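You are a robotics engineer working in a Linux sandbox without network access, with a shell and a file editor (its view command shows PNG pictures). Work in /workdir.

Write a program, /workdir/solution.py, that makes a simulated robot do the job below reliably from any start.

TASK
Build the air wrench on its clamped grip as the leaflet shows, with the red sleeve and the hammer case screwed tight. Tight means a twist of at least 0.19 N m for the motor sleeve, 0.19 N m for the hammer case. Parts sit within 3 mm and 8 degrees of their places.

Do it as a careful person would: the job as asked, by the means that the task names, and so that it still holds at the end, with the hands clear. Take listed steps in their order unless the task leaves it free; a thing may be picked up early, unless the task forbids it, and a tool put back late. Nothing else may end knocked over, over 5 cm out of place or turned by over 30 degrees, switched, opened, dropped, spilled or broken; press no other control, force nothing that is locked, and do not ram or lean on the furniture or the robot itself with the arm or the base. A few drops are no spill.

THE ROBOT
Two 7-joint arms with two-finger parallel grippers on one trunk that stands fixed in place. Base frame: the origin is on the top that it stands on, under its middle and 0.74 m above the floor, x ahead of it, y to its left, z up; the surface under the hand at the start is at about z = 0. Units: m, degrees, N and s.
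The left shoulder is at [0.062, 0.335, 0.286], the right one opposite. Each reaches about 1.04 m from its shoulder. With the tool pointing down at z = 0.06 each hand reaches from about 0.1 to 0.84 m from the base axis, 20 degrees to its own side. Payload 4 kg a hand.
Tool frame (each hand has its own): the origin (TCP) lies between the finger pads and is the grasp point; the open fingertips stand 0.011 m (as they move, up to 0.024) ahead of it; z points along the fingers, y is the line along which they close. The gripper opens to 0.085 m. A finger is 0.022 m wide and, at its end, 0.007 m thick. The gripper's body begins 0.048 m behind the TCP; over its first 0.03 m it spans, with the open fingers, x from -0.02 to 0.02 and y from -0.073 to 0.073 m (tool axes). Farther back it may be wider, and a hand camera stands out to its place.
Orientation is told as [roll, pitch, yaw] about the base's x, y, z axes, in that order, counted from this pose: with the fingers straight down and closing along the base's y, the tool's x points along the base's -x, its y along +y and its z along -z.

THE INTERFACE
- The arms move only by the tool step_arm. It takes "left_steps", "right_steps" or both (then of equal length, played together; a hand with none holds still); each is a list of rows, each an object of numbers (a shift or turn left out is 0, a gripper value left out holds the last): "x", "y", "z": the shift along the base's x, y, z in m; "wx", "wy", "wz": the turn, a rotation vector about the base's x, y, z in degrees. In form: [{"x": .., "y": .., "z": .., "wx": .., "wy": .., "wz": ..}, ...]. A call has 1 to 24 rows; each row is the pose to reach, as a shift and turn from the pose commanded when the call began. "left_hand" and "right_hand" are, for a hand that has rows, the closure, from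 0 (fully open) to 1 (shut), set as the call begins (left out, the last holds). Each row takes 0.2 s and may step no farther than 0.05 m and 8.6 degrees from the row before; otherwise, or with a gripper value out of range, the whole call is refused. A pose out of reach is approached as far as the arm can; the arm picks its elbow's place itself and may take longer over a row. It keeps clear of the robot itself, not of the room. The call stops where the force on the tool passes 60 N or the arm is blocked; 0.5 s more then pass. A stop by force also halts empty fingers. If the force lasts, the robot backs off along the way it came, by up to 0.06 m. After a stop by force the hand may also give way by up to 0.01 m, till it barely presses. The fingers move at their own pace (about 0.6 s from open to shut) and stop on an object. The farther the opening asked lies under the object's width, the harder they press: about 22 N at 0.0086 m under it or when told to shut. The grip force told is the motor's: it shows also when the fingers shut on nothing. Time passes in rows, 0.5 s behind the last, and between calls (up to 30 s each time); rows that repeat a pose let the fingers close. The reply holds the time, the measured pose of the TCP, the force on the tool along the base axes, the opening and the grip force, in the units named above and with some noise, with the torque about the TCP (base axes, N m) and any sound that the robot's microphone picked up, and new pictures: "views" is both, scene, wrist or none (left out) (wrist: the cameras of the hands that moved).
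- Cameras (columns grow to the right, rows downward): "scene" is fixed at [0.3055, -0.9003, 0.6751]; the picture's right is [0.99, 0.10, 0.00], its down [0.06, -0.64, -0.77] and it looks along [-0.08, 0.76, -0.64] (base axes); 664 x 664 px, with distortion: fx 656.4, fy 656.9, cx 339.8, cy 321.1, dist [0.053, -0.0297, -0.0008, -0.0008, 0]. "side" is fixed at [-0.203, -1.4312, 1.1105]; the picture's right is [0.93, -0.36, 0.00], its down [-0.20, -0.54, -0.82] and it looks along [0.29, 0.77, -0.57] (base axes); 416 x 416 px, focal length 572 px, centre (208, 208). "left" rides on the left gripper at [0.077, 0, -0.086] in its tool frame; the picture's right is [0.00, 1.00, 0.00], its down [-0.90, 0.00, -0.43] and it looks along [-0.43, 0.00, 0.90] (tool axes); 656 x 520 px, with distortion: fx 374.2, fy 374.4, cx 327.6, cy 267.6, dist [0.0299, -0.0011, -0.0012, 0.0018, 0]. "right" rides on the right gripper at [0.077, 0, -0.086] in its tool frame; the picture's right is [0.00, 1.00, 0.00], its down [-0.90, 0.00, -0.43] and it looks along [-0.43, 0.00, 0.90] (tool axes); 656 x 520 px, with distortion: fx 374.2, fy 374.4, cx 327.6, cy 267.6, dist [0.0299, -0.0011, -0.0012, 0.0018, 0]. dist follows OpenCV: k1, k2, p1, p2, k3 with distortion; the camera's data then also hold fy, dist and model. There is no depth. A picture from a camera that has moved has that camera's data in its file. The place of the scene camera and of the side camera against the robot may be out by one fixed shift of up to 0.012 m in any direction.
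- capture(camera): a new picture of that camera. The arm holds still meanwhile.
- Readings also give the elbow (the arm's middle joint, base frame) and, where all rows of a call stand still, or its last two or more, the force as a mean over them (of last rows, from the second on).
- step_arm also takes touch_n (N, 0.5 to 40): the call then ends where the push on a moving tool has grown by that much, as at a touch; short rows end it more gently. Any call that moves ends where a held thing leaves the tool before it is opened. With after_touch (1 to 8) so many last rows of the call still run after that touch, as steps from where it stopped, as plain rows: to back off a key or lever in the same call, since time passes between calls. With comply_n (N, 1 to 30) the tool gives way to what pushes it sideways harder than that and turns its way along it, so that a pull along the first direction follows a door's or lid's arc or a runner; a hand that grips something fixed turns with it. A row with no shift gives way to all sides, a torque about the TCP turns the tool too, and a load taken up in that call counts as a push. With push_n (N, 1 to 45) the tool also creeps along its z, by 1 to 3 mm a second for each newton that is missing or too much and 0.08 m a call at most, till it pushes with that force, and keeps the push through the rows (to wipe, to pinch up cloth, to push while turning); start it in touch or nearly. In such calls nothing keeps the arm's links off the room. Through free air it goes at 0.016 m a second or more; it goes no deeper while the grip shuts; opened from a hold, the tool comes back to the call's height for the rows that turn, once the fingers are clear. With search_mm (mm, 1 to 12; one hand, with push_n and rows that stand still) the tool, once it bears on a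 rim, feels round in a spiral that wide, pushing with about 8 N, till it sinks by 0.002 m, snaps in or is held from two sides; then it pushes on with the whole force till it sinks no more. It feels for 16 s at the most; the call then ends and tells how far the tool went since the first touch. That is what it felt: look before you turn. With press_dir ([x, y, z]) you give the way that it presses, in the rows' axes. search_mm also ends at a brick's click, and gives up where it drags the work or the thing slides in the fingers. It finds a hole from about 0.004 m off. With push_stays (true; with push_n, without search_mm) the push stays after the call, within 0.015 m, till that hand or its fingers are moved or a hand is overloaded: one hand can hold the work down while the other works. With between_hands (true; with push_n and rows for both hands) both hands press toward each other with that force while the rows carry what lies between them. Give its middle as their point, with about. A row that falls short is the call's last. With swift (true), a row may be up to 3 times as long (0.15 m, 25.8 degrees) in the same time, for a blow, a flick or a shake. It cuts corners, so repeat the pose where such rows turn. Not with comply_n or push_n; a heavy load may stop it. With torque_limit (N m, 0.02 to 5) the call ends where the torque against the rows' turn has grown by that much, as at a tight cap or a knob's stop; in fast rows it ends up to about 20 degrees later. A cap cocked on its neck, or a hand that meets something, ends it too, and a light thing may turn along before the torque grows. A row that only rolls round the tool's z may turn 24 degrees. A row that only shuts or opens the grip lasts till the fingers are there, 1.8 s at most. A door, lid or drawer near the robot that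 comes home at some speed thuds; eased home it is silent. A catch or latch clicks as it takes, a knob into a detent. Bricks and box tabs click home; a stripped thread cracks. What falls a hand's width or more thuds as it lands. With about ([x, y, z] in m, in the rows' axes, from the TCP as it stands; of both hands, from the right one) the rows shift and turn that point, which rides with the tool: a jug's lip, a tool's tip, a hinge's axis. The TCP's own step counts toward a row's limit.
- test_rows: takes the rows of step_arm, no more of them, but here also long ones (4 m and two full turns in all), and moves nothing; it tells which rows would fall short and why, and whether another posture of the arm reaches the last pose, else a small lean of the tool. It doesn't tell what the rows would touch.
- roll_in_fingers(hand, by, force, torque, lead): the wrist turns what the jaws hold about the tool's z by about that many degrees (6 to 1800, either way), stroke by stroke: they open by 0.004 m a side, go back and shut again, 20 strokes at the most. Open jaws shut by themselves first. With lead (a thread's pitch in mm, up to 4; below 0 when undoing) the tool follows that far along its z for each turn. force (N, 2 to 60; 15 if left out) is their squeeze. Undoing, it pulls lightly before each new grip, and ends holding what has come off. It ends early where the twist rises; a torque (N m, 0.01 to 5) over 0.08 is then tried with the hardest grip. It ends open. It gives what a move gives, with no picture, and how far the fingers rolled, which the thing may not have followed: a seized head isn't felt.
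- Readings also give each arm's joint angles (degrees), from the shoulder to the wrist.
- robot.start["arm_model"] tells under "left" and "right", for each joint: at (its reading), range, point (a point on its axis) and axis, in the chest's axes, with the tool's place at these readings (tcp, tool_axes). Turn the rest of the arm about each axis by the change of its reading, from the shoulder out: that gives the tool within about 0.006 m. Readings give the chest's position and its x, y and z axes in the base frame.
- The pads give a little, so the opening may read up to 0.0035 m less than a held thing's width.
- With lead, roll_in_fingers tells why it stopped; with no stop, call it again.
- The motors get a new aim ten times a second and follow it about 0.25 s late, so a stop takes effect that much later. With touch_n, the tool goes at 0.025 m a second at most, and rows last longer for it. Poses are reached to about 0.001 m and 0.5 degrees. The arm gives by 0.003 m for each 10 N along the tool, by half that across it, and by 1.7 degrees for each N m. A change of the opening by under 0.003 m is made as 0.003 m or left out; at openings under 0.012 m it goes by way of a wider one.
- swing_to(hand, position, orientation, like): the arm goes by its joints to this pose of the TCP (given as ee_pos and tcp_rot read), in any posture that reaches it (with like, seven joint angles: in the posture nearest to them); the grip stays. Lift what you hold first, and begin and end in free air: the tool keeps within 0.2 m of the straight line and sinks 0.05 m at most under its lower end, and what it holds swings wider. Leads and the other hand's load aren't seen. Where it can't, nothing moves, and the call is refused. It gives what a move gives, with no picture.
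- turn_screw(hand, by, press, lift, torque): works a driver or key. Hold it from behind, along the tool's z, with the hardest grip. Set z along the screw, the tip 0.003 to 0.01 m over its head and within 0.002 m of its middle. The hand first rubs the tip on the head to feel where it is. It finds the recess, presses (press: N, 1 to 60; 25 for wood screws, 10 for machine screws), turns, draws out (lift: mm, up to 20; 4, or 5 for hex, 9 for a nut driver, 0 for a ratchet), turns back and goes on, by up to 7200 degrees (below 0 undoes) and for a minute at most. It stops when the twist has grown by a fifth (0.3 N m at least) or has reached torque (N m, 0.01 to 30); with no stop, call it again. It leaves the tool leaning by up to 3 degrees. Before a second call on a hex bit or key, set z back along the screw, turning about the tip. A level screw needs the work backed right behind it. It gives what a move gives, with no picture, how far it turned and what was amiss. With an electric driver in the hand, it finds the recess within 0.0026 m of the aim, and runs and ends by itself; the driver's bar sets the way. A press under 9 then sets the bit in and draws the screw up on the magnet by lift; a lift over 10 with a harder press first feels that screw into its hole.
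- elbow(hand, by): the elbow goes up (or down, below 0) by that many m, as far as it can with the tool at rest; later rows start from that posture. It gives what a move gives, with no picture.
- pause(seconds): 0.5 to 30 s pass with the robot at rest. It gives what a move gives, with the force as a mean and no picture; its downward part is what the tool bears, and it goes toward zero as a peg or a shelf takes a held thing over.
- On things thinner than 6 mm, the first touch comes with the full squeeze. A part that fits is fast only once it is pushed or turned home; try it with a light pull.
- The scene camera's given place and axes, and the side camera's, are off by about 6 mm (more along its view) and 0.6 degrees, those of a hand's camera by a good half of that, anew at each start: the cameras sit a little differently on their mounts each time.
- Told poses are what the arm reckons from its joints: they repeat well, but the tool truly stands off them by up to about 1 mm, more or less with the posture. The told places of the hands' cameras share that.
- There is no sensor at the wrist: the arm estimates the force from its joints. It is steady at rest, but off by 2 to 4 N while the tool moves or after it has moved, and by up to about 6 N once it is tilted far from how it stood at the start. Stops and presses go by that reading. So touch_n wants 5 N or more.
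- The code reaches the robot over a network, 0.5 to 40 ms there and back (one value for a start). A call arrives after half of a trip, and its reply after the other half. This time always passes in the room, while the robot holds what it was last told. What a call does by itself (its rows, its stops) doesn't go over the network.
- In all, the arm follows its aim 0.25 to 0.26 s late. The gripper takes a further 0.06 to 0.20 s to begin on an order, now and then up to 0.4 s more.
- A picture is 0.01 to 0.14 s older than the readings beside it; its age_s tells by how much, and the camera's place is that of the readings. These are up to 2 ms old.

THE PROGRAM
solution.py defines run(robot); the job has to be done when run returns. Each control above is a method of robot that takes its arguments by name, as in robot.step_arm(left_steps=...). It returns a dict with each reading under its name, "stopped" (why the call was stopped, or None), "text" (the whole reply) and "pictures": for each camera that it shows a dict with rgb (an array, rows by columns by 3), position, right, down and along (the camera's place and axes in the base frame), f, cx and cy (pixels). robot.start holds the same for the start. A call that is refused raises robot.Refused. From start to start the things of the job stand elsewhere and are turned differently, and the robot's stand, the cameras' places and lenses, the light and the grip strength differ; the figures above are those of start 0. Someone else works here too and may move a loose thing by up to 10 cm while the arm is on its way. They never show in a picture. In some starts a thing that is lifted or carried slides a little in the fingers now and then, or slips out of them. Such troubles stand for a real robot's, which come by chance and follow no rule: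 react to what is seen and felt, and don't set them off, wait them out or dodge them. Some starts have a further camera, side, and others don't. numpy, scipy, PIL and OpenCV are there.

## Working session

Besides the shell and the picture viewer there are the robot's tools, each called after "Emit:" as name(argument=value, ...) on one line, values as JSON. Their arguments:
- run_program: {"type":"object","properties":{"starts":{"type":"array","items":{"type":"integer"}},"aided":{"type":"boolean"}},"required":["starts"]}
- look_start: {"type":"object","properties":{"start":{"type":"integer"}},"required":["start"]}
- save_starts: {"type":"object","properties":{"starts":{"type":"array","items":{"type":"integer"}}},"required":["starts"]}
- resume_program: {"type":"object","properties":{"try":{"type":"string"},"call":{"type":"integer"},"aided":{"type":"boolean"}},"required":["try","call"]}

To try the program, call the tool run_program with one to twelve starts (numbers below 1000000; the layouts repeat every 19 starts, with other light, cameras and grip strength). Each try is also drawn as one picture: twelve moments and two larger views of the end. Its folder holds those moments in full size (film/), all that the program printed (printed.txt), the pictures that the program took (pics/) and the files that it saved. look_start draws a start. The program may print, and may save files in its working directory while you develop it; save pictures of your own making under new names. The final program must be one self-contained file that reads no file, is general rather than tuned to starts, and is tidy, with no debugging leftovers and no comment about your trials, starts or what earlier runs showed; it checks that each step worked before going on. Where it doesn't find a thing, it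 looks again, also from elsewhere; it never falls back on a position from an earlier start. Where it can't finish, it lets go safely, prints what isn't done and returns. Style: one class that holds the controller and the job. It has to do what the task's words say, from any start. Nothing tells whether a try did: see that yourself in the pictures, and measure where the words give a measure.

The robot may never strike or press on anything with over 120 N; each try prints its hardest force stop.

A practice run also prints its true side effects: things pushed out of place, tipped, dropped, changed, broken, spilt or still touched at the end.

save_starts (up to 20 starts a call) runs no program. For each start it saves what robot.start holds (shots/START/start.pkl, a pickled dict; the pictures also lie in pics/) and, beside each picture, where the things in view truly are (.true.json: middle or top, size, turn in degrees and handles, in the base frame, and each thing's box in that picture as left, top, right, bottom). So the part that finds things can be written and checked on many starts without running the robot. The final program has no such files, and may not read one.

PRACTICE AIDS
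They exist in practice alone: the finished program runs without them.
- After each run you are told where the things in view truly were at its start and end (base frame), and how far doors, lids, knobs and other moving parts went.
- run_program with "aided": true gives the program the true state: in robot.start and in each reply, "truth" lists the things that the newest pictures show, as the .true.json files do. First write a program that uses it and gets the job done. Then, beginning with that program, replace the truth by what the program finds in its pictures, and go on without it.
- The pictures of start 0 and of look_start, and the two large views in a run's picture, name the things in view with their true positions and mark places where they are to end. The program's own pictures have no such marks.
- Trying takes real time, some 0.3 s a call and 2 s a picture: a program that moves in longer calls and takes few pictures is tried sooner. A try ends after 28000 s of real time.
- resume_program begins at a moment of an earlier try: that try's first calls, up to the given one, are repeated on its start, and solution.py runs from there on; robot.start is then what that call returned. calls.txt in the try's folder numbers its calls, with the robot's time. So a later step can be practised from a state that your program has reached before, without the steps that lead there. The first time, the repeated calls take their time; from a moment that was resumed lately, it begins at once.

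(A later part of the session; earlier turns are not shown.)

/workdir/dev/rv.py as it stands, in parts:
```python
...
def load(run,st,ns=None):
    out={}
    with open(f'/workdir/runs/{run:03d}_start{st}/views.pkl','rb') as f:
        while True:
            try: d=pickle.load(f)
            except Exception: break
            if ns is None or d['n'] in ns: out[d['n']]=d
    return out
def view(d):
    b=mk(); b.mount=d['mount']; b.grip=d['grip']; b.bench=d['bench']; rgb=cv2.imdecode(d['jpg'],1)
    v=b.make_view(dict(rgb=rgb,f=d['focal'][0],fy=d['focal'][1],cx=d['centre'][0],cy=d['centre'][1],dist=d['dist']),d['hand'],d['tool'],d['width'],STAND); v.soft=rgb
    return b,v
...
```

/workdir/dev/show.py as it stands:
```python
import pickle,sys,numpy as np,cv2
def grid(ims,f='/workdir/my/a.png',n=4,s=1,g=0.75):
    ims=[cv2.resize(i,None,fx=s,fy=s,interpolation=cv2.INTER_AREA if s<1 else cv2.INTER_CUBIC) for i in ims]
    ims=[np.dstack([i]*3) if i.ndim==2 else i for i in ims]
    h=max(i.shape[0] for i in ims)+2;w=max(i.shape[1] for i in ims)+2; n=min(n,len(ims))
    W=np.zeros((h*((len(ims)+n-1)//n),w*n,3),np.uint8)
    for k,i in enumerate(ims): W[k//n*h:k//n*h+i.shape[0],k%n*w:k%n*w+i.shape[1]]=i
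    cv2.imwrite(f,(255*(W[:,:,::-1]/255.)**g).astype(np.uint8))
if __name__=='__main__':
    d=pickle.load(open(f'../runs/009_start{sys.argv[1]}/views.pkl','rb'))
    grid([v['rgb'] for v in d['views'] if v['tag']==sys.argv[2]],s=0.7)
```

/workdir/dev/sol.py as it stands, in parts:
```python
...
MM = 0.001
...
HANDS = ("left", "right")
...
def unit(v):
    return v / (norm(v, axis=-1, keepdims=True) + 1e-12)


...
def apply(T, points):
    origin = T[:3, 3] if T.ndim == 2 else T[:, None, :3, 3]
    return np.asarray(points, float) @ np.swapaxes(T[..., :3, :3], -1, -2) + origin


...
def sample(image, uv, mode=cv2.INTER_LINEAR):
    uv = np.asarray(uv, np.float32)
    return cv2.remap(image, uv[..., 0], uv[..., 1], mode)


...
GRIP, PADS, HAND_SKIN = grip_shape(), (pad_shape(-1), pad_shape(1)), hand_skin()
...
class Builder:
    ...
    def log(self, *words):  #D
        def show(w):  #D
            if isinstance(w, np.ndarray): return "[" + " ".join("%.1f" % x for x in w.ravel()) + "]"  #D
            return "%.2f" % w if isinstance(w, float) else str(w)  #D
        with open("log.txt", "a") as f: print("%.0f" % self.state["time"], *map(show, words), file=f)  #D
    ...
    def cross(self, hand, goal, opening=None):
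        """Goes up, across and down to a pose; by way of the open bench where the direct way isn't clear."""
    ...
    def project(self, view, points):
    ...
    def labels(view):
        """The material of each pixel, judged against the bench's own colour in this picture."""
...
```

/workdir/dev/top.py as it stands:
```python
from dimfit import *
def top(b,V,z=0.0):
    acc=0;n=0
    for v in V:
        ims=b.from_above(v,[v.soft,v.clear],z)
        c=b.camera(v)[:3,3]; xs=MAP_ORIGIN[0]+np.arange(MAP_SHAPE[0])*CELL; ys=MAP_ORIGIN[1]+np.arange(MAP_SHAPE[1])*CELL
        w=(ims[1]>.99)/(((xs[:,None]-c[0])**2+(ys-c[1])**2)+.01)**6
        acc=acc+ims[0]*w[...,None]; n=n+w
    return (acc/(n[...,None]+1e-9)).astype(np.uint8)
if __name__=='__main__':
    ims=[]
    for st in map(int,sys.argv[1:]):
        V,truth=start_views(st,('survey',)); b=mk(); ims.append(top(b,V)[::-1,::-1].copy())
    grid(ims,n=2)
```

```bash
cd /workdir/dev; python3 rv.py 13 1012 57 58 59 60; python3 - <<'E'
from rv import *
D=load(13,1012,[56,57,58,59,84])
for n,d in D.items():
    print(n,d['hand'])
    for t in d['truth'] or []:
        if 'vane' in t['name'] or 'bush' in t['name']: print('   ',{k:v for k,v in t.items() if k not in('box','boxes')})
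    if n==57:
        for p in d['parts']: print(p[0],np.round(p[2][:3,3]*1000,1))
E
```

```text
56 right
    {'name': 'vane rotor', 'centre': [0.202, -0.025, 0.082], 'size': [0.038, 0.038, 0.082], 'yaw': -146.0, 'tilt': 0, 'foot_top_z': [0.041, 0.123]}
    {'name': 'vane', 'centre': [0.29, 0.316, 0.023], 'size': [0.011, 0.003, 0.04], 'yaw': 9.0, 'tilt': 0, 'foot_top_z': [0.003, 0.043]}
    {'name': 'vane', 'centre': [0.296, 0.281, 0.023], 'size': [0.011, 0.003, 0.04], 'yaw': 9.0, 'tilt': 0, 'foot_top_z': [0.003, 0.043]}
    {'name': 'vane', 'centre': [0.301, 0.247, 0.023], 'size': [0.011, 0.003, 0.04], 'yaw': 9.0, 'tilt': 0, 'foot_top_z': [0.003, 0.043]}
    {'name': 'vane', 'centre': [0.307, 0.212, 0.023], 'size': [0.011, 0.003, 0.04], 'yaw': 9.0, 'tilt': 0, 'foot_top_z': [0.003, 0.043]}
    {'name': 'vane', 'centre': [0.312, 0.177, 0.023], 'size': [0.011, 0.003, 0.04], 'yaw': 9.0, 'tilt': 0, 'foot_top_z': [0.003, 0.043]}
    {'name': 'vane', 'centre': [0.215, -0.024, 0.074], 'size': [0.011, 0.003, 0.04], 'yaw': 3.0, 'tilt': 0, 'foot_top_z': [0.054, 0.094]}
    {'name': 'cam bush', 'centre': [0.182, -0.209, 0.006], 'size': [0.018, 0.018, 0.012], 'yaw': 113.0, 'tilt': 0, 'foot_top_z': [0.0, 0.012]}
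57 right
    {'name': 'vane rotor', 'centre': [0.202, -0.025, 0.082], 'size': [0.038, 0.038, 0.082], 'yaw': -146.0, 'tilt': 0, 'foot_top_z': [0.041, 0.123]}
    {'name': 'vane', 'centre': [0.29, 0.316, 0.023], 'size': [0.011, 0.003, 0.04], 'yaw': 9.0, 'tilt': 0, 'foot_top_z': [0.003, 0.043]}
    {'name': 'vane', 'centre': [0.296, 0.281, 0.023], 'size': [0.011, 0.003, 0.04], 'yaw': 9.0, 'tilt': 0, 'foot_top_z': [0.003, 0.043]}
    {'name': 'vane', 'centre': [0.301, 0.247, 0.023], 'size': [0.011, 0.003, 0.04], 'yaw': 9.0, 'tilt': 0, 'foot_top_z': [0.003, 0.043]}
    {'name': 'vane', 'centre': [0.307, 0.213, 0.023], 'size': [0.011, 0.003, 0.04], 'yaw': 9.0, 'tilt': 6, 'foot_top_z': [0.003, 0.043]}
    {'name': 'vane', 'centre': [0.31, 0.193, 0.022], 'size': [0.011, 0.003, 0.04], 'yaw': 9.0, 'tilt': 71, 'foot_top_z': [0.014, 0.03]}
    {'name': 'vane', 'centre': [0.215, -0.024, 0.074], 'size': [0.011, 0.003, 0.04], 'yaw': 3.0, 'tilt': 0, 'foot_top_z': [0.054, 0.094]}
    {'name': 'cam bush', 'centre': [0.182, -0.209, 0.006], 'size': [0.018, 0.018, 0.012], 'yaw': 113.0, 'tilt': 0, 'foot_top_z': [0.0, 0.012]}
sleeve [ 108.1 -157.3   29.4]
case [ 555.2 -294.1   30.6]
cage [209.7 220.2  -0.6]
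alloy plate [153.2  40.2  -0.6]
anvil [ 158.5 -374.3   16.7]
bearing [ 43.5 230.3  -0.6]
vane [289.4 315.8   2.4]
vane [306.  211.7   2.4]
pin [  -9.8 -330.2   -0.6]
pin [ -24.6 -345.3   -0.6]
bush [314.1 324.8   7.2]
spring [ 368.6 -104.2    7.7]
vane [303.9 202.7   2.4]
vane [305.6 250.8  16.9]
58 right
    {'name': 'vane rotor', 'centre': [0.202, -0.025, 0.082], 'size': [0.038, 0.038, 0.082], 'yaw': -146.0, 'tilt': 0, 'foot_top_z': [0.041, 0.123]}
    {'name': 'vane', 'centre': [0.29, 0.316, 0.023], 'size': [0.011, 0.003, 0.04], 'yaw': 9.0, 'tilt': 0, 'foot_top_z': [0.003, 0.043]}
    {'name': 'vane', 'centre': [0.296, 0.281, 0.023], 'size': [0.011, 0.003, 0.04], 'yaw': 9.0, 'tilt': 0, 'foot_top_z': [0.003, 0.043]}
    {'name': 'vane', 'centre': [0.301, 0.247, 0.023], 'size': [0.011, 0.003, 0.04], 'yaw': 9.0, 'tilt': 0, 'foot_top_z': [0.003, 0.043]}
    {'name': 'vane', 'centre': [0.307, 0.213, 0.023], 'size': [0.011, 0.003, 0.04], 'yaw': 9.0, 'tilt': 6, 'foot_top_z': [0.003, 0.043]}
    {'name': 'vane', 'centre': [0.31, 0.193, 0.022], 'size': [0.011, 0.003, 0.04], 'yaw': 9.0, 'tilt': 71, 'foot_top_z': [0.014, 0.03]}
    {'name': 'vane', 'centre': [0.215, -0.024, 0.074], 'size': [0.011, 0.003, 0.04], 'yaw': 3.0, 'tilt': 0, 'foot_top_z': [0.054, 0.094]}
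    {'name': 'cam bush', 'centre': [0.182, -0.209, 0.006], 'size': [0.018, 0.018, 0.012], 'yaw': 113.0, 'tilt': 0, 'foot_top_z': [0.0, 0.012]}
59 right
    {'name': 'vane rotor', 'centre': [0.202, -0.025, 0.082], 'size': [0.038, 0.038, 0.082], 'yaw': -146.0, 'tilt': 0, 'foot_top_z': [0.041, 0.123]}
    {'name': 'vane', 'centre': [0.29, 0.316, 0.023], 'size': [0.011, 0.003, 0.04], 'yaw': 9.0, 'tilt': 0, 'foot_top_z': [0.003, 0.043]}
    {'name': 'vane', 'centre': [0.296, 0.281, 0.023], 'size': [0.011, 0.003, 0.04], 'yaw': 9.0, 'tilt': 0, 'foot_top_z': [0.003, 0.043]}
    {'name': 'vane', 'centre': [0.301, 0.247, 0.023], 'size': [0.011, 0.003, 0.04], 'yaw': 9.0, 'tilt': 0, 'foot_top_z': [0.003, 0.043]}
    {'name': 'vane', 'centre': [0.307, 0.213, 0.023], 'size': [0.011, 0.003, 0.04], 'yaw': 9.0, 'tilt': 6, 'foot_top_z': [0.003, 0.043]}
    {'name': 'vane', 'centre': [0.31, 0.193, 0.022], 'size': [0.011, 0.003, 0.04], 'yaw': 9.0, 'tilt': 71, 'foot_top_z': [0.014, 0.03]}
    {'name': 'vane', 'centre': [0.215, -0.024, 0.074], 'size': [0.011, 0.003, 0.04], 'yaw': 3.0, 'tilt': 0, 'foot_top_z': [0.054, 0.094]}
    {'name': 'cam bush', 'centre': [0.182, -0.209, 0.006], 'size': [0.018, 0.018, 0.012], 'yaw': 113.0, 'tilt': 0, 'foot_top_z': [0.0, 0.012]}
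84 right
    {'name': 'vane rotor', 'centre': [0.202, -0.025, 0.082], 'size': [0.038, 0.038, 0.082], 'yaw': -147.0, 'tilt': 0, 'foot_top_z': [0.041, 0.123]}
    {'name': 'vane', 'centre': [0.193, -0.013, 0.074], 'size': [0.011, 0.003, 0.04], 'yaw': -57.0, 'tilt': 0, 'foot_top_z': [0.054, 0.094]}
    {'name': 'vane', 'centre': [0.208, -0.012, 0.074], 'size': [0.011, 0.003, 0.04], 'yaw': -115.0, 'tilt': 0, 'foot_top_z': [0.054, 0.094]}
    {'name': 'vane', 'centre': [0.187, -0.026, 0.074], 'size': [0.011, 0.003, 0.04], 'yaw': 3.0, 'tilt': 0, 'foot_top_z': [0.054, 0.094]}
    {'name': 'vane', 'centre': [0.261, 0.087, 0.002], 'size': [0.011, 0.003, 0.04], 'yaw': 118.0, 'tilt': 90, 'foot_top_z': [0.0, 0.003]}
    {'name': 'vane', 'centre': [0.315, 0.187, 0.018], 'size': [0.011, 0.003, 0.04], 'yaw': -1.0, 'tilt': 90, 'foot_top_z': [0.016, 0.019]}
    {'name': 'vane', 'centre': [0.215, -0.024, 0.074], 'size': [0.011, 0.003, 0.04], 'yaw': 3.0, 'tilt': 0, 'foot_top_z': [0.054, 0.094]}
    {'name': 'cam bush', 'centre': [0.182, -0.209, 0.006], 'size': [0.018, 0.018, 0.012], 'yaw': 113.0, 'tilt': 0, 'foot_top_z': [0.0, 0.012]}
```

View /workdir/my/a.png

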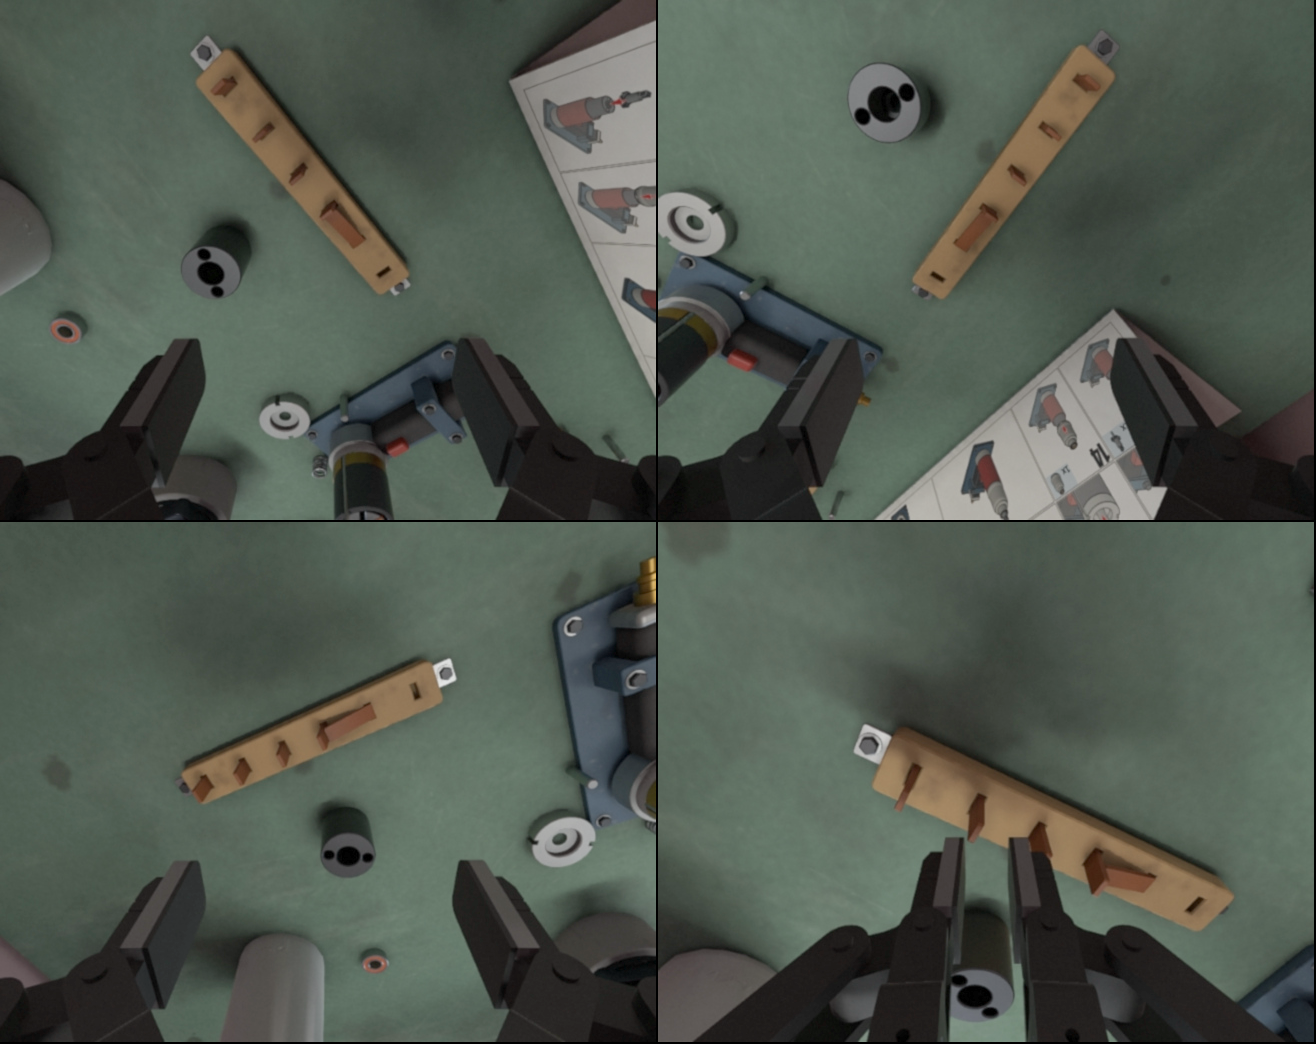

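```bash
cd /workdir; grep -H " stock" runs/01[1-3]_*/log.txt | grep -v "\[\]" | cut -c1-150; cat dev/dettest.py; cat dev/dimfit.py | head -60; ls runs
```

```text
runs/011_start0/log.txt:40 stock ['sleeve']
runs/011_start18/log.txt:36 stock ['bearing']
runs/011_start3/log.txt:35 stock ['anvil']
runs/013_start0/log.txt:40 stock ['sleeve']
runs/013_start0/log.txt:95 stock ['bearing', 'sleeve', 'pin']
runs/013_start1011/log.txt:36 stock ['pin', 'pin']
runs/013_start1012/log.txt:34 stock ['vane', 'vane', 'vane', 'vane']
runs/013_start1013/log.txt:36 stock ['vane', 'vane', 'vane', 'vane', 'vane', 'vane', 'bearing', 'pin']
runs/013_start1013/log.txt:89 stock ['vane', 'vane', 'vane', 'vane', 'vane', 'vane', 'bearing']
runs/013_start18/log.txt:36 stock ['bearing']
runs/013_start3/log.txt:35 stock ['pin', 'pin']
from top import *
import time
NM={'sealed bearing':'bearing','bronze end plate':'bronze plate','alloy end plate':'alloy plate','vane rotor':'rotor','motor cylinder':'cylinder','hammer cage':'cage','cam bush':'bush','hammer pin':'pin','cam spring':'spring','drive anvil':'anvil','motor sleeve':'sleeve','vane':'vane'}
if __name__=='__main__':
  ims=[]
  for st in map(int,sys.argv[1:]):
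    V,truth=start_views(st,('survey',)); b=mk(); t0=time.time(); b.parts=[]
    g=b.find_grip(V); G=pickle.load(open('mounts.pkl','rb'))[st][1]['left']
    b.map_room(V,g); miss=b.find_parts(V,g,[k for k in KINDS for _ in range(k.count)]); b.map_room(V,g)
    o='%d grip %.1f %.1fs miss %s\n  '%(st,norm(g[:2,3]-G[:2,3])*1e3,time.time()-t0,[k.name for k in miss])
    for k in KINDS:
        o+=' | '+k.name[:4]
        for c in sorted([p for p in b.parts if p.sort is k],key=lambda p:p.score)[:2]:
            p=middle_of(k,c.T); d=min([norm(p[:2]-t['centre'][:2]) for t in truth if NM[t['name']]==k.name]+[9])
            o+=' %d/%d%s'%(c.score*100,c.merit*100,'' if d<.003 else '?' if d>.02 else '(%.0f)'%(d*1e3))
        rest=[c for c in b.found if c.sort is k and not any(overlap(c,p) for p in b.parts)]
        if rest: c=max(rest,key=lambda c:c.score); o+=' x%d/%d'%(c.score*100,c.merit*100)
    print(o)
    im=top(b,V,0.02); im[...,2]=np.maximum(im[...,2],np.clip(b.room*1500,0,200)+(b.room>0)*55)
    for p in b.parts:
        r,c=cells_of(apply(p.T,p.sort.skin)); m=np.zeros(MAP_SHAPE,np.uint8); m[r,c]=1; im[(grown(m,.002)-m)>0]=(255,255,0)
    ims.append(im[50:420,100:750][::-1,::-1].copy())
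  grid(ims,n=3)
from sol import *
Record=record
import pickle,sys
from show import grid
np.set_printoptions(precision=2,suppress=True,linewidth=170)
a_=math.radians(25.5); N0=frame([.077,0,-.086],np.c_[[0,1,0],[-math.cos(a_),0,-math.sin(a_)],[-math.sin(a_),0,math.cos(a_)]])
BALLS=np.array([[.06,y,z,.047] for y in(-.33,.33) for z in np.arange(.02,.34,.03)]+[[0,0,z,.045] for z in(.02,.05,.08)]+[[0,0,z,.025] for z in np.arange(.1,.4,.02)])
def mk():
    b=Builder.__new__(Builder); b.mount={h:N0.copy() for h in HANDS}; return b
def vs(b,d,tag,h=None): return [b.make_view(p,p['hand'],p['tool'],p['width'],BALLS) for p in d['views'] if p['tag']==tag and h in(None,p['hand'])]
def nud(x): return frame(x[:3],Rotation.from_rotvec(x[3:],degrees=True).as_matrix())
def twist(T,x): return frame(T[:3,3]+x[:3],Rotation.from_rotvec(x[3:],degrees=True).as_matrix()@T[:3,:3])
def draw(b,v,body,T,s=3,reach=2,pad=12,**kw):
    P,uv,n=b.outline(v,body,T,**kw); off,w=b.find_edges(v,uv,n,reach)
    box=np.r_[uv.min(0)-pad,uv.max(0)+pad].astype(int).clip(0,[655,519,655,519])
    im=cv2.resize(v.soft[box[1]:box[3],box[0]:box[2]],None,fx=s,fy=s,interpolation=cv2.INTER_CUBIC)
    for p,k,o in zip((uv-box[:2]+.5)*s-.5,w,off): cv2.circle(im,(int(p[0]*8),int(p[1]*8)),7,(0,255,255) if k>0.4 and abs(o)<0.8 else (255,0,255),-1,cv2.LINE_AA,3)
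    return im
def dimstep(b,fn,D,items,reach,keys=None,**kw):
    "items: (view,T). returns normal-equation rows for dims by finite differences"
    keys=keys or list(D); Js,rs,ws=[],[],[]
    for v,T in items:
        eye=apply(inv(T),b.camera(v)[:3,3])
        def S(D):
            body=fn(Record(**D)); return np.vstack([body.edges]+[flanks(s,eye) for s in body.sides]),body
        s0,body=S(D); P=apply(T,s0[:,:3]); uv=b.project(v,P); n=unit(b.project(v,P+1e-4*s0[:,3:]@T[:3,:3].T)-uv)[:,::-1]*[1,-1]
        ok=~hidden(body.tubes,s0[:,:3],eye)
        if not kw.get('on_hand'): ok&=sample(v.free,uv[None],cv2.INTER_NEAREST)[0]>0
        if ok.sum()<3: continue
        off,w=b.find_edges(v,uv[ok],n[ok],reach); J=[]
        for k in keys:
            for e in(1e-4,-1e-4):
                s1=S({**D,k:D[k]+e})[0]
                if len(s1)==len(s0): break
            J.append(((b.project(v,apply(T,s1[:,:3]))-uv)*n).sum(1)[ok]/e)
        Js.append(np.array(J).T); rs.append(off); ws.append(w)
    return np.vstack(Js),np.concatenate(rs),np.concatenate(ws)
import json
def jview(b,f,width=0.085):
    d=json.load(open(f+'.json')); d['rgb']=cv2.imread(f+'.png')[:,:,::-1].copy(); h=f.split('_')[-1]
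    u,_,vt=np.linalg.svd(np.c_[d['right'],d['down'],d['along']]); C=frame(d['position'],u@vt)
    a=math.radians(25.5); N=frame([.077,0,-.086],np.c_[[0,1,0],[-math.cos(a),0,-math.sin(a)],[-math.sin(a),0,math.cos(a)]])
    return b.make_view(d,h,C@inv(N),width)
def crop(b,v,p,r=0.035,n=300):
    "virtual pinhole looking at p, z up"
    e=b.camera(v)[:3,3]; a=unit(np.array(p)-e); rt=unit(np.cross(a,Z)) if abs(a[2])<.98 else -Y; rt=unit(rt-a*(a@rt)); dn=np.cross(a,rt); s=np.linspace(-r,r,n)
    return sample(v.soft,b.project(v,np.array(p)+s[None,:,None]*rt+s[:,None,None]*dn),cv2.INTER_CUBIC)
import glob
MT=None
def baked(v,m):
    v.tool0=v.tool; v.tool=v.tool@m@inv(N0); return v
def old003():
    b=mk(); b.mount=pickle.load(open('mounts.pkl','rb'))[0][0]; V={}
    for f in glob.glob('../runs/003_start0/pics/*.png'):
        if '/000' in f: continue
        v=jview(b,f[:-4]); v.tool=shifted(v.tool,-np.array([.92,-.64,0] if v.hand=='left' else [-.19,1.41,-.3])*MM); V[int(f.split('/')[-1][:3])]=baked(v,b.mount[v.hand])
    return V
def start_views(st,tags=('cal',)):
    d=pickle.load(open(f'../runs/009_start{st}/views.pkl','rb')); b=mk(); b.mount=pickle.load(open('mounts.pkl','rb'))[st][0]
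    return [baked(v,b.mount[v.hand]) for t in tags for v in vs(b,d,t)],d['truth']
002_start0
003_start0
004_start0
005_start0
005_start1
005_start2
005_start3
006_start0
007_start0
007_start12
008_start0
009_start0
009_start1
009_start10
009_start11
009_start2
009_start3
009_start4
009_start5
009_start6
009_start7
009_start8
009_start9
010_start0
010_start1
010_start8
011_start0
011_start1
011_start12
011_start13
011_start14
011_start15
011_start16
011_start17
011_start18
011_start3
012_start0
013_start0
013_start1009
013_start1011
013_start1012
013_start1013
013_start1014
013_start12
013_start14
013_start15
013_start16
013_start18
013_start3
```

```bash
cd /workdir; ls shots | tr '\n' ' '; python3 - <<'E'
import json,glob,numpy as np
for s in range(19):
    V={}
    for f in glob.glob(f'/workdir/shots/{s}/pics/*.true.json'):
        d=json.load(open(f))
        things=d if isinstance(d,list) else d.get('things',d)
        for t in things:
            if t['name']=='vane': V[tuple(t['centre'])]=t['yaw']
    P=np.array(sorted(V,key=lambda c:c[1]))
    if len(P)>1:
        d=np.diff(P[:,:2],axis=0)
        print(s,len(P),np.round(np.linalg.norm(d,axis=1)*1000),np.round(np.degrees(np.arctan2(d[:,1],d[:,0]))),sorted(set(V.values())),P.mean(0).round(3))
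E
```

```text
0 1 10 11 12 13 14 15 16 17 18 2 3 4 5 6 7 8 9 0 6 [35. 35. 36. 34. 36.] [100.  98. 100.  98. 100.] [9.0] [0.404 0.129 0.023]
1 6 [35. 35. 36. 34. 36.] [100.  98. 100.  98. 100.] [9.0] [0.404 0.129 0.023]
2 6 [35. 35. 36. 34. 36.] [100.  98. 100.  98. 100.] [9.0] [0.354 0.279 0.023]
3 6 [35. 35. 36. 34. 36.] [100.  98. 100.  98. 100.] [9.0] [0.354 0.279 0.023]
4 6 [35. 35. 36. 34. 36.] [100.  98. 100.  98. 100.] [9.0] [0.354 0.179 0.023]
5 6 [35. 35. 36. 34. 36.] [100.  98. 100.  98. 100.] [9.0] [0.304 0.229 0.023]
6 6 [35. 35. 36. 34. 36.] [100.  98. 100.  98. 100.] [9.0] [0.404 0.129 0.023]
7 6 [35. 35. 36. 34. 36.] [100.  98. 100.  98. 100.] [9.0] [0.354 0.279 0.023]
8 6 [35. 35. 36. 34. 36.] [100.  98. 100.  98. 100.] [9.0] [0.354 0.229 0.023]
9 6 [35. 35. 36. 34. 36.] [100.  98. 100.  98. 100.] [9.0] [0.354 0.279 0.023]
10 6 [35. 35. 36. 34. 36.] [100.  98. 100.  98. 100.] [9.0] [0.354 0.279 0.023]
11 6 [35. 35. 36. 34. 36.] [100.  98. 100.  98. 100.] [9.0] [0.354 0.279 0.023]
12 6 [35. 35. 36. 34. 36.] [100.  98. 100.  98. 100.] [9.0] [0.354 0.379 0.023]
13 6 [35. 35. 36. 34. 36.] [100.  98. 100.  98. 100.] [9.0] [0.404 0.129 0.023]
14 6 [35. 35. 36. 34. 36.] [100.  98. 100.  98. 100.] [9.0] [0.404 0.129 0.023]
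15 6 [35. 35. 36. 34. 36.] [100.  98. 100.  98. 100.] [9.0] [0.354 0.179 0.023]
16 6 [35. 35. 36. 34. 36.] [100.  98. 100.  98. 100.] [9.0] [0.404 0.129 0.023]
17 6 [35. 35. 36. 34. 36.] [100.  98. 100.  98. 100.] [9.0] [0.304 0.229 0.023]
18 6 [35. 35. 36. 34. 36.] [100.  98. 100.  98. 100.] [9.0] [0.404 0.129 0.023]
```

```bash
cd /workdir/dev
cat > colstat.py <<'E'
from rv import *
import glob,json
def survey(run,st):
    D=load(run,st,range(1,16)); m=D[max(D)]
    out=[]
    for n in range(1,15):
        if n in D:
            d=dict(D[n]); d['mount']=m['mount']; out.append(view(d))
    return out,D
def truth_of(st):
    T={}
    for f in glob.glob(f'/workdir/shots/{st%19}/pics/*.true.json'):
        d=json.load(open(f)); things=d if isinstance(d,list) else d.get('things',d)
        for t in things: T[(t['name'],tuple(t['centre']))]=t
    return list(T.values())
RUNS=[(11,s) for s in(0,1,3,12,13,14,15,16,17,18)]+[(13,s) for s in(1009,1011,1012,1013,1014)]+[(10,8)]
if __name__=='__main__':
  for run,st in RUNS:
    V,D=survey(run,st); tr=truth_of(st)
    vanes=np.array(sorted([t['centre'] for t in tr if t['name']=='vane'],key=lambda c:c[1]))
    u=unit(vanes[-1]-vanes[0]); w=np.cross(Z,u); mid=(vanes[1:]+vanes[:-1])/2
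    pts={'wood':np.vstack([mid+w*a+u*c for a in(-.009,.009) for c in(-.004,0,.004)])*[1,1,0]+Z*.016,
         'vane':np.vstack([vanes*[1,1,0]+w*a+Z*z for a in(-.002,0,.002) for z in (.028,.033,.038)])}
    for t in tr:
        a=np.linspace(0,6.28,20); c=np.array(t['centre'])
        if t['name']=='bronze end plate': pts['bronze']=c*[1,1,0]+np.c_[np.cos(a),np.sin(a),0*a]*.019+Z*.012
        if t['name']=='alloy end plate': pts['alloy']=c*[1,1,0]+np.c_[np.cos(a),np.sin(a),0*a]*.019+Z*.012
    G=D[max(D)]['grip']['left']; pts['blue']=apply(G,np.array([[x,y,6] for x in range(40,80,8) for y in(-38,-33,33,38)])*MM)
    for h in HANDS:
        S={k:[] for k in pts}; B=[];L=[];F=[]
        for b,v in V[:8]:
            if v.hand!=h: continue
            level=np.log(v.soft.astype(np.float32)+4); colour=level[...,::2]-level[...,1:2]
            bench=np.median(colour[(b.labels(v)==0)&(v.clear>0)],0); B.append(bench); L.append(np.median(v.soft[...,1][(b.labels(v)==0)&(v.clear>0)]))
            F.append(np.median(np.vstack([sample(colour,b.project(v,apply(v.tool,p.light))[None])[0] for p in PADS]),0))
            for k,P in pts.items():
                uv=b.project(v,P)[None]; ok=sample(v.clear,uv,cv2.INTER_NEAREST)[0]>0
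                if ok.any(): S[k].append(sample(colour,uv)[0][ok]-bench)
        print(st,h[0],'L%3d'%np.mean(L),'B',np.mean(B,0),'F',np.mean(F,0)-np.mean(B,0),*[f'{k} {np.median(np.vstack(S[k]),0)}' for k in('wood','vane','bronze','alloy','blue') if k in S and S[k]])
E
python3 colstat.py
```

```text
0 l L111 B [-0.19 -0.19] F [0.32 0.11] wood [ 0.42 -0.24] vane [ 0.78 -0.33] bronze [ 0.47 -0.6 ] alloy [0.19 0.14] blue [0.02 0.29]
0 r L111 B [-0.13 -0.24] F [0.33 0.1 ] wood [ 0.48 -0.25] vane [ 0.81 -0.41] bronze [ 0.62 -0.67] blue [0.02 0.31]
1 l L120 B [-0.19 -0.09] F [0.3 0.1] wood [ 0.42 -0.22] vane [ 0.79 -0.36] bronze [ 0.26 -0.33] alloy [0.2  0.12] blue [0.05 0.27]
1 r L128 B [-0.23 -0.11] F [0.3  0.09] wood [ 0.46 -0.26] vane [ 0.83 -0.45] bronze [ 0.53 -0.62] alloy [0.21 0.12] blue [0.04 0.29]
3 l L105 B [-0.16 -0.15] F [0.3  0.08] wood [ 0.47 -0.25] vane [ 0.74 -0.3 ] bronze [ 0.42 -0.53] alloy [0.25 0.14] blue [0.02 0.29]
3 r L 97 B [-0.2  -0.12] F [0.32 0.08] bronze [ 0.48 -0.59] blue [-0.02  0.32]
12 l L104 B [-0.21 -0.12] F [0.29 0.15] wood [ 0.47 -0.24] vane [ 0.77 -0.32] bronze [ 0.48 -0.61] alloy [0.2  0.13] blue [0.04 0.28]
12 r L 99 B [-0.17 -0.15] F [0.3  0.15] alloy [0.22 0.13] blue [-0.05  0.33]
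13 l L110 B [-0.19 -0.11] F [0.31 0.13] wood [ 0.43 -0.23] vane [ 0.8  -0.35] bronze [ 0.46 -0.57] alloy [0.2  0.12] blue [0.04 0.28]
13 r L126 B [-0.18 -0.13] F [0.3  0.12] wood [ 0.48 -0.26] vane [ 0.82 -0.42] bronze [ 0.5  -0.61] alloy [0.22 0.13] blue [0.03 0.29]
14 l L106 B [-0.18 -0.12] F [0.33 0.08] wood [ 0.42 -0.23] vane [ 0.78 -0.33] bronze [ 0.36 -0.46] alloy [0.2  0.13] blue [0.03 0.29]
14 r L117 B [-0.2 -0.1] F [0.31 0.08] wood [ 0.46 -0.25] vane [ 0.82 -0.44] bronze [ 0.51 -0.61] alloy [0.24 0.13] blue [0.03 0.3 ]
15 l L120 B [-0.18 -0.14] F [0.32 0.09] wood [ 0.42 -0.23] vane [ 0.79 -0.33] bronze [ 0.47 -0.59] alloy [0.19 0.14] blue [0.03 0.29]
15 r L125 B [-0.17 -0.14] F [0.34 0.09] wood [ 0.6  -0.26] vane [ 0.78 -0.41] bronze [ 0.55 -0.61] alloy [0.24 0.13] blue [0.01 0.3 ]
16 l L103 B [-0.22 -0.14] F [0.34 0.1 ] wood [ 0.42 -0.23] vane [ 0.75 -0.29] bronze [ 0.36 -0.45] alloy [0.19 0.13] blue [0.02 0.3 ]
16 r L 97 B [-0.21 -0.15] F [0.33 0.09] wood [ 0.5  -0.27] vane [ 0.81 -0.43] bronze [ 0.51 -0.62] blue [0.02 0.3 ]
17 l L 85 B [-0.15 -0.14] F [0.31 0.12] wood [ 0.44 -0.24] vane [ 0.76 -0.33] bronze [ 0.44 -0.57] alloy [0.22 0.14] blue [0.05 0.28]
17 r L101 B [-0.17 -0.17] F [0.33 0.12] bronze [ 0.5  -0.62] blue [0.   0.31]
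18 l L 95 B [-0.17 -0.16] F [0.29 0.11] wood [ 0.44 -0.24] vane [ 0.77 -0.31] bronze [ 0.39 -0.5 ] alloy [0.21 0.14] blue [0.04 0.28]
18 r L 91 B [-0.14 -0.18] F [0.32 0.11] wood [ 0.51 -0.27] vane [ 0.83 -0.45] bronze [ 0.51 -0.64] blue [0.03 0.3 ]
1009 l L 89 B [-0.22 -0.06] F [0.31 0.06] wood [ 0.49 -0.27] vane [ 0.76 -0.35] bronze [ 0.4  -0.53] alloy [0.19 0.12] blue [0.02 0.28]
1009 r L105 B [-0.22 -0.11] F [0.35 0.07] bronze [ 0.52 -0.59] alloy [0.2  0.14] blue [-0.01  0.31]
1011 l L 92 B [-0.11 -0.25] F [0.3  0.14] wood [ 0.43 -0.24] vane [ 0.78 -0.35] bronze [ 0.31 -0.42] alloy [0.21 0.15] blue [0.06 0.27]
1011 r L113 B [-0.13 -0.21] F [0.3  0.15] wood [ 0.52 -0.28] vane [ 0.79 -0.41] bronze [ 0.51 -0.65] alloy [0.24 0.13] blue [0.02 0.3 ]
1012 l L 89 B [-0.11 -0.21] F [0.29 0.15] wood [ 0.44 -0.24] vane [ 0.74 -0.33] bronze [ 0.55 -0.64] alloy [0.2  0.14] blue [0.05 0.26]
1012 r L 89 B [-0.21 -0.16] F [0.27 0.1 ] alloy [-0.   -0.01] blue [0.02 0.29]
1013 l L240 B [-0.11 -0.19] F [0.3  0.07] wood [ 0.11 -0.04] vane [ 0.6 -0.3] bronze [0.11 0.02] alloy [0.11 0.19] blue [-0.    0.25]
1013 r L104 B [-0.22 -0.15] F [0.34 0.08] wood [ 0.47 -0.24] vane [ 0.84 -0.49] bronze [ 0.48 -0.58] blue [0.02 0.3 ]
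1014 l L 87 B [-0.15 -0.15] F [0.29 0.11] wood [ 0.47 -0.25] vane [ 0.76 -0.34] bronze [ 0.49 -0.61] alloy [0.19 0.13] blue [0.04 0.28]
1014 r L109 B [-0.21 -0.13] F [0.31 0.12] alloy [0.25 0.13] blue [-0.01  0.31]
8 l L 95 B [-0.2  -0.15] F [0.31 0.1 ] wood [ 0.47 -0.25] vane [ 0.76 -0.32] bronze [ 0.45 -0.58] alloy [0.2  0.14] blue [0.04 0.29]
8 r L106 B [-0.18 -0.15] F [0.32 0.1 ] bronze [ 0.54 -0.63] blue [-0.    0.31]
```

```bash
cd /workdir/dev; python3 rv.py 13 1013 1 2 3 4 5 12; python3 - <<'E'
from rv import *
import glob
for run in (10,11,13):
  for f in sorted(glob.glob(f'/workdir/runs/{run:03d}_start*')):
    st=int(f.split('start')[-1]); D=load(run,st)
    for h in HANDS:
        L=np.array([np.median(cv2.imdecode(d['jpg'],1)[:300,:,1]) for d in D.values() if d['hand']==h])
        print(run,st,h[0],len(L),np.percentile(L,[0,10,50,90,100]).astype(int),end=' | ')
    print()
E
```

```text
10 0 l 118 [ 94 104 118 131 145] | 10 0 r 56 [ 73  87 105 120 125] | 
10 1 l 52 [ 69  98 120 136 143] | 10 1 r 40 [ 85  99 116 129 139] | 
10 8 l 48 [ 71  77  88  99 115] | 10 8 r 46 [ 76  85  99 111 114] | 
11 0 l 136 [ 85 106 120 129 147] | 11 0 r 72 [ 82  90 102 111 120] | 
11 1 l 66 [ 73  94 121 140 150] | 11 1 r 55 [ 89  96 112 127 132] | 
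11 12 l 74 [ 70  78  93 111 132] | 11 12 r 142 [ 70  81  95 107 127] | 
11 13 l 62 [ 74  90 117 125 135] | 11 13 r 30 [ 97  99 113 132 143] | 
11 14 l 38 [ 83  93 116 127 133] | 11 14 r 17 [ 86  91  98 114 117] | 
11 15 l 32 [ 82  93 111 121 146] | 11 15 r 22 [ 96 105 119 125 134] | 
11 16 l 125 [ 70  84 104 118 132] | 11 16 r 63 [ 76  86  97 109 179] | 
11 17 l 43 [ 75  82  96 105 142] | 11 17 r 43 [ 67  77  88  99 108] | 
11 18 l 52 [ 76  89 101 113 130] | 11 18 r 46 [ 65  75  84  95 103] | 
11 3 l 37 [ 78  84  98 113 150] | 11 3 r 44 [ 74  77  89  95 106] | 
13 0 l 42 [ 85 107 116 125 138] | 13 0 r 29 [ 81  85  97 113 120] | 
13 1009 l 152 [ 70  83  93 103 110] | 13 1009 r 83 [ 71  79  90 103 112] | 
13 1011 l 73 [ 66  75  90 107 112] | 13 1011 r 97 [ 69  88 102 113 124] | 
13 1012 l 104 [ 65  77  90 102 146] | 13 1012 r 105 [62 66 75 88 96] | 
13 1013 l 78 [200 221 252 253 254] | 13 1013 r 7 [ 82  82  97 109 111] | 
13 1014 l 53 [ 72  78  88  98 126] | 13 1014 r 60 [ 73  80  92 106 117] | 
13 12 l 68 [ 82  92 103 115 132] | 13 12 r 38 [ 74  79  90  98 107] | 
13 14 l 48 [ 86  96 116 125 131] | 13 14 r 15 [ 88  89  99 114 117] | 
13 15 l 37 [ 83 101 118 125 147] | 13 15 r 70 [ 90 107 114 130 138] | 
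13 16 l 37 [ 84  90 105 116 120] | 13 16 r 25 [ 75  83  93 105 110] | 
13 18 l 10 [ 60  74  94 104 113] | 13 18 r 7 [72 75 88 95 95] | 
13 3 l 47 [ 82  90 105 115 151] | 13 3 r 68 [ 69  76  89  99 106] | 
```

View /workdir/my/a.png

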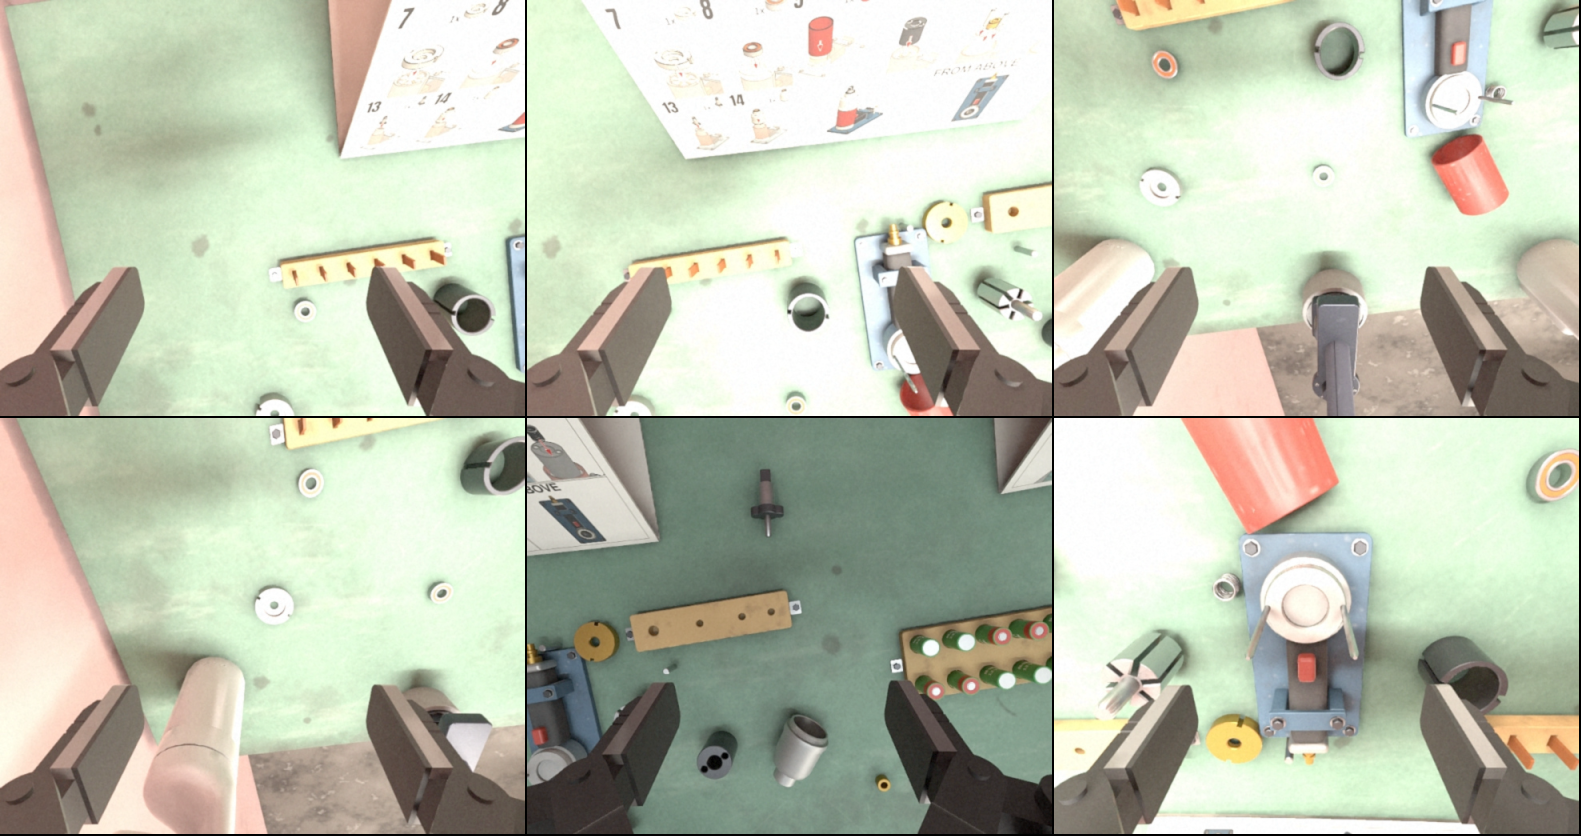

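Emit:
save_starts(starts=[1013,2001,2002,2003,2004,2005,2006,2007,2008,2009,2010,2011,2012,2013,2014,2015,2016,2017,2018,2019])

```text
shots/1013: start.pkl, pics/000_scene.true.json, pics/000_right.true.json, pics/000_left.true.json, pics/000_side.true.json
shots/2001: start.pkl, pics/000_scene.true.json, pics/000_right.true.json, pics/000_left.true.json, pics/000_side.true.json
shots/2002: start.pkl, pics/000_scene.true.json, pics/000_right.true.json, pics/000_left.true.json, pics/000_side.true.json
shots/2003: start.pkl, pics/000_scene.true.json, pics/000_right.true.json, pics/000_left.true.json, pics/000_side.true.json
shots/2004: start.pkl, pics/000_scene.true.json, pics/000_right.true.json, pics/000_left.true.json, pics/000_side.true.json
shots/2005: start.pkl, pics/000_scene.true.json, pics/000_right.true.json, pics/000_left.true.json, pics/000_side.true.json
shots/2006: start.pkl, pics/000_scene.true.json, pics/000_right.true.json, pics/000_left.true.json, pics/000_side.true.json
shots/2007: start.pkl, pics/000_scene.true.json, pics/000_right.true.json, pics/000_left.true.json, pics/000_side.true.json
shots/2008: start.pkl, pics/000_scene.true.json, pics/000_right.true.json, pics/000_left.true.json, pics/000_side.true.json
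shots/2009: start.pkl, pics/000_scene.true.json, pics/000_right.true.json, pics/000_left.true.json, pics/000_side.true.json
shots/2010: start.pkl, pics/000_scene.true.json, pics/000_right.true.json, pics/000_left.true.json, pics/000_side.true.json
shots/2011: start.pkl, pics/000_scene.true.json, pics/000_right.true.json, pics/000_left.true.json, pics/000_side.true.json
shots/2012: start.pkl, pics/000_scene.true.json, pics/000_right.true.json, pics/000_left.true.json, pics/000_side.true.json
shots/2013: start.pkl, pics/000_scene.true.json, pics/000_right.true.json, pics/000_left.true.json, pics/000_side.true.json
shots/2014: start.pkl, pics/000_scene.true.json, pics/000_right.true.json, pics/000_left.true.json, pics/000_side.true.json
shots/2015: start.pkl, pics/000_scene.true.json, pics/000_right.true.json, pics/000_left.true.json, pics/000_side.true.json
shots/2016: start.pkl, pics/000_scene.true.json, pics/000_right.true.json, pics/000_left.true.json, pics/000_side.true.json
shots/2017: start.pkl, pics/000_scene.true.json, pics/000_right.true.json, pics/000_left.true.json, pics/000_side.true.json
shots/2018: start.pkl, pics/000_scene.true.json, pics/000_right.true.json, pics/000_left.true.json, pics/000_side.true.json
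shots/2019: start.pkl, pics/000_scene.true.json, pics/000_right.true.json, pics/000_left.true.json, pics/000_side.true.json
```

Emit:
save_starts(starts=[2020,2021,2022,2023,2024,2025,2026,2027,2028,2029,2030,2031,2032,2033,2034,2035,2036,2037,2038,2039])

```text
shots/2020: start.pkl, pics/000_scene.true.json, pics/000_right.true.json, pics/000_left.true.json, pics/000_side.true.json
shots/2021: start.pkl, pics/000_scene.true.json, pics/000_right.true.json, pics/000_left.true.json, pics/000_side.true.json
shots/2022: start.pkl, pics/000_scene.true.json, pics/000_right.true.json, pics/000_left.true.json, pics/000_side.true.json
shots/2023: start.pkl, pics/000_scene.true.json, pics/000_right.true.json, pics/000_left.true.json, pics/000_side.true.json
shots/2024: start.pkl, pics/000_scene.true.json, pics/000_right.true.json, pics/000_left.true.json, pics/000_side.true.json
shots/2025: start.pkl, pics/000_scene.true.json, pics/000_right.true.json, pics/000_left.true.json, pics/000_side.true.json
shots/2026: start.pkl, pics/000_scene.true.json, pics/000_right.true.json, pics/000_left.true.json, pics/000_side.true.json
shots/2027: start.pkl, pics/000_scene.true.json, pics/000_right.true.json, pics/000_left.true.json, pics/000_side.true.json
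shots/2028: start.pkl, pics/000_scene.true.json, pics/000_right.true.json, pics/000_left.true.json, pics/000_side.true.json
shots/2029: start.pkl, pics/000_scene.true.json, pics/000_right.true.json, pics/000_left.true.json, pics/000_side.true.json
shots/2030: start.pkl, pics/000_scene.true.json, pics/000_right.true.json, pics/000_left.true.json, pics/000_side.true.json
shots/2031: start.pkl, pics/000_scene.true.json, pics/000_right.true.json, pics/000_left.true.json, pics/000_side.true.json
shots/2032: start.pkl, pics/000_scene.true.json, pics/000_right.true.json, pics/000_left.true.json, pics/000_side.true.json
shots/2033: start.pkl, pics/000_scene.true.json, pics/000_right.true.json, pics/000_left.true.json, pics/000_side.true.json
shots/2034: start.pkl, pics/000_scene.true.json, pics/000_right.true.json, pics/000_left.true.json, pics/000_side.true.json
shots/2035: start.pkl, pics/000_scene.true.json, pics/000_right.true.json, pics/000_left.true.json, pics/000_side.true.json
shots/2036: start.pkl, pics/000_scene.true.json, pics/000_right.true.json, pics/000_left.true.json, pics/000_side.true.json
shots/2037: start.pkl, pics/000_scene.true.json, pics/000_right.true.json, pics/000_left.true.json, pics/000_side.true.json
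shots/2038: start.pkl, pics/000_scene.true.json, pics/000_right.true.json, pics/000_left.true.json, pics/000_side.true.json
shots/2039: start.pkl, pics/000_scene.true.json, pics/000_right.true.json, pics/000_left.true.json, pics/000_side.true.json
```

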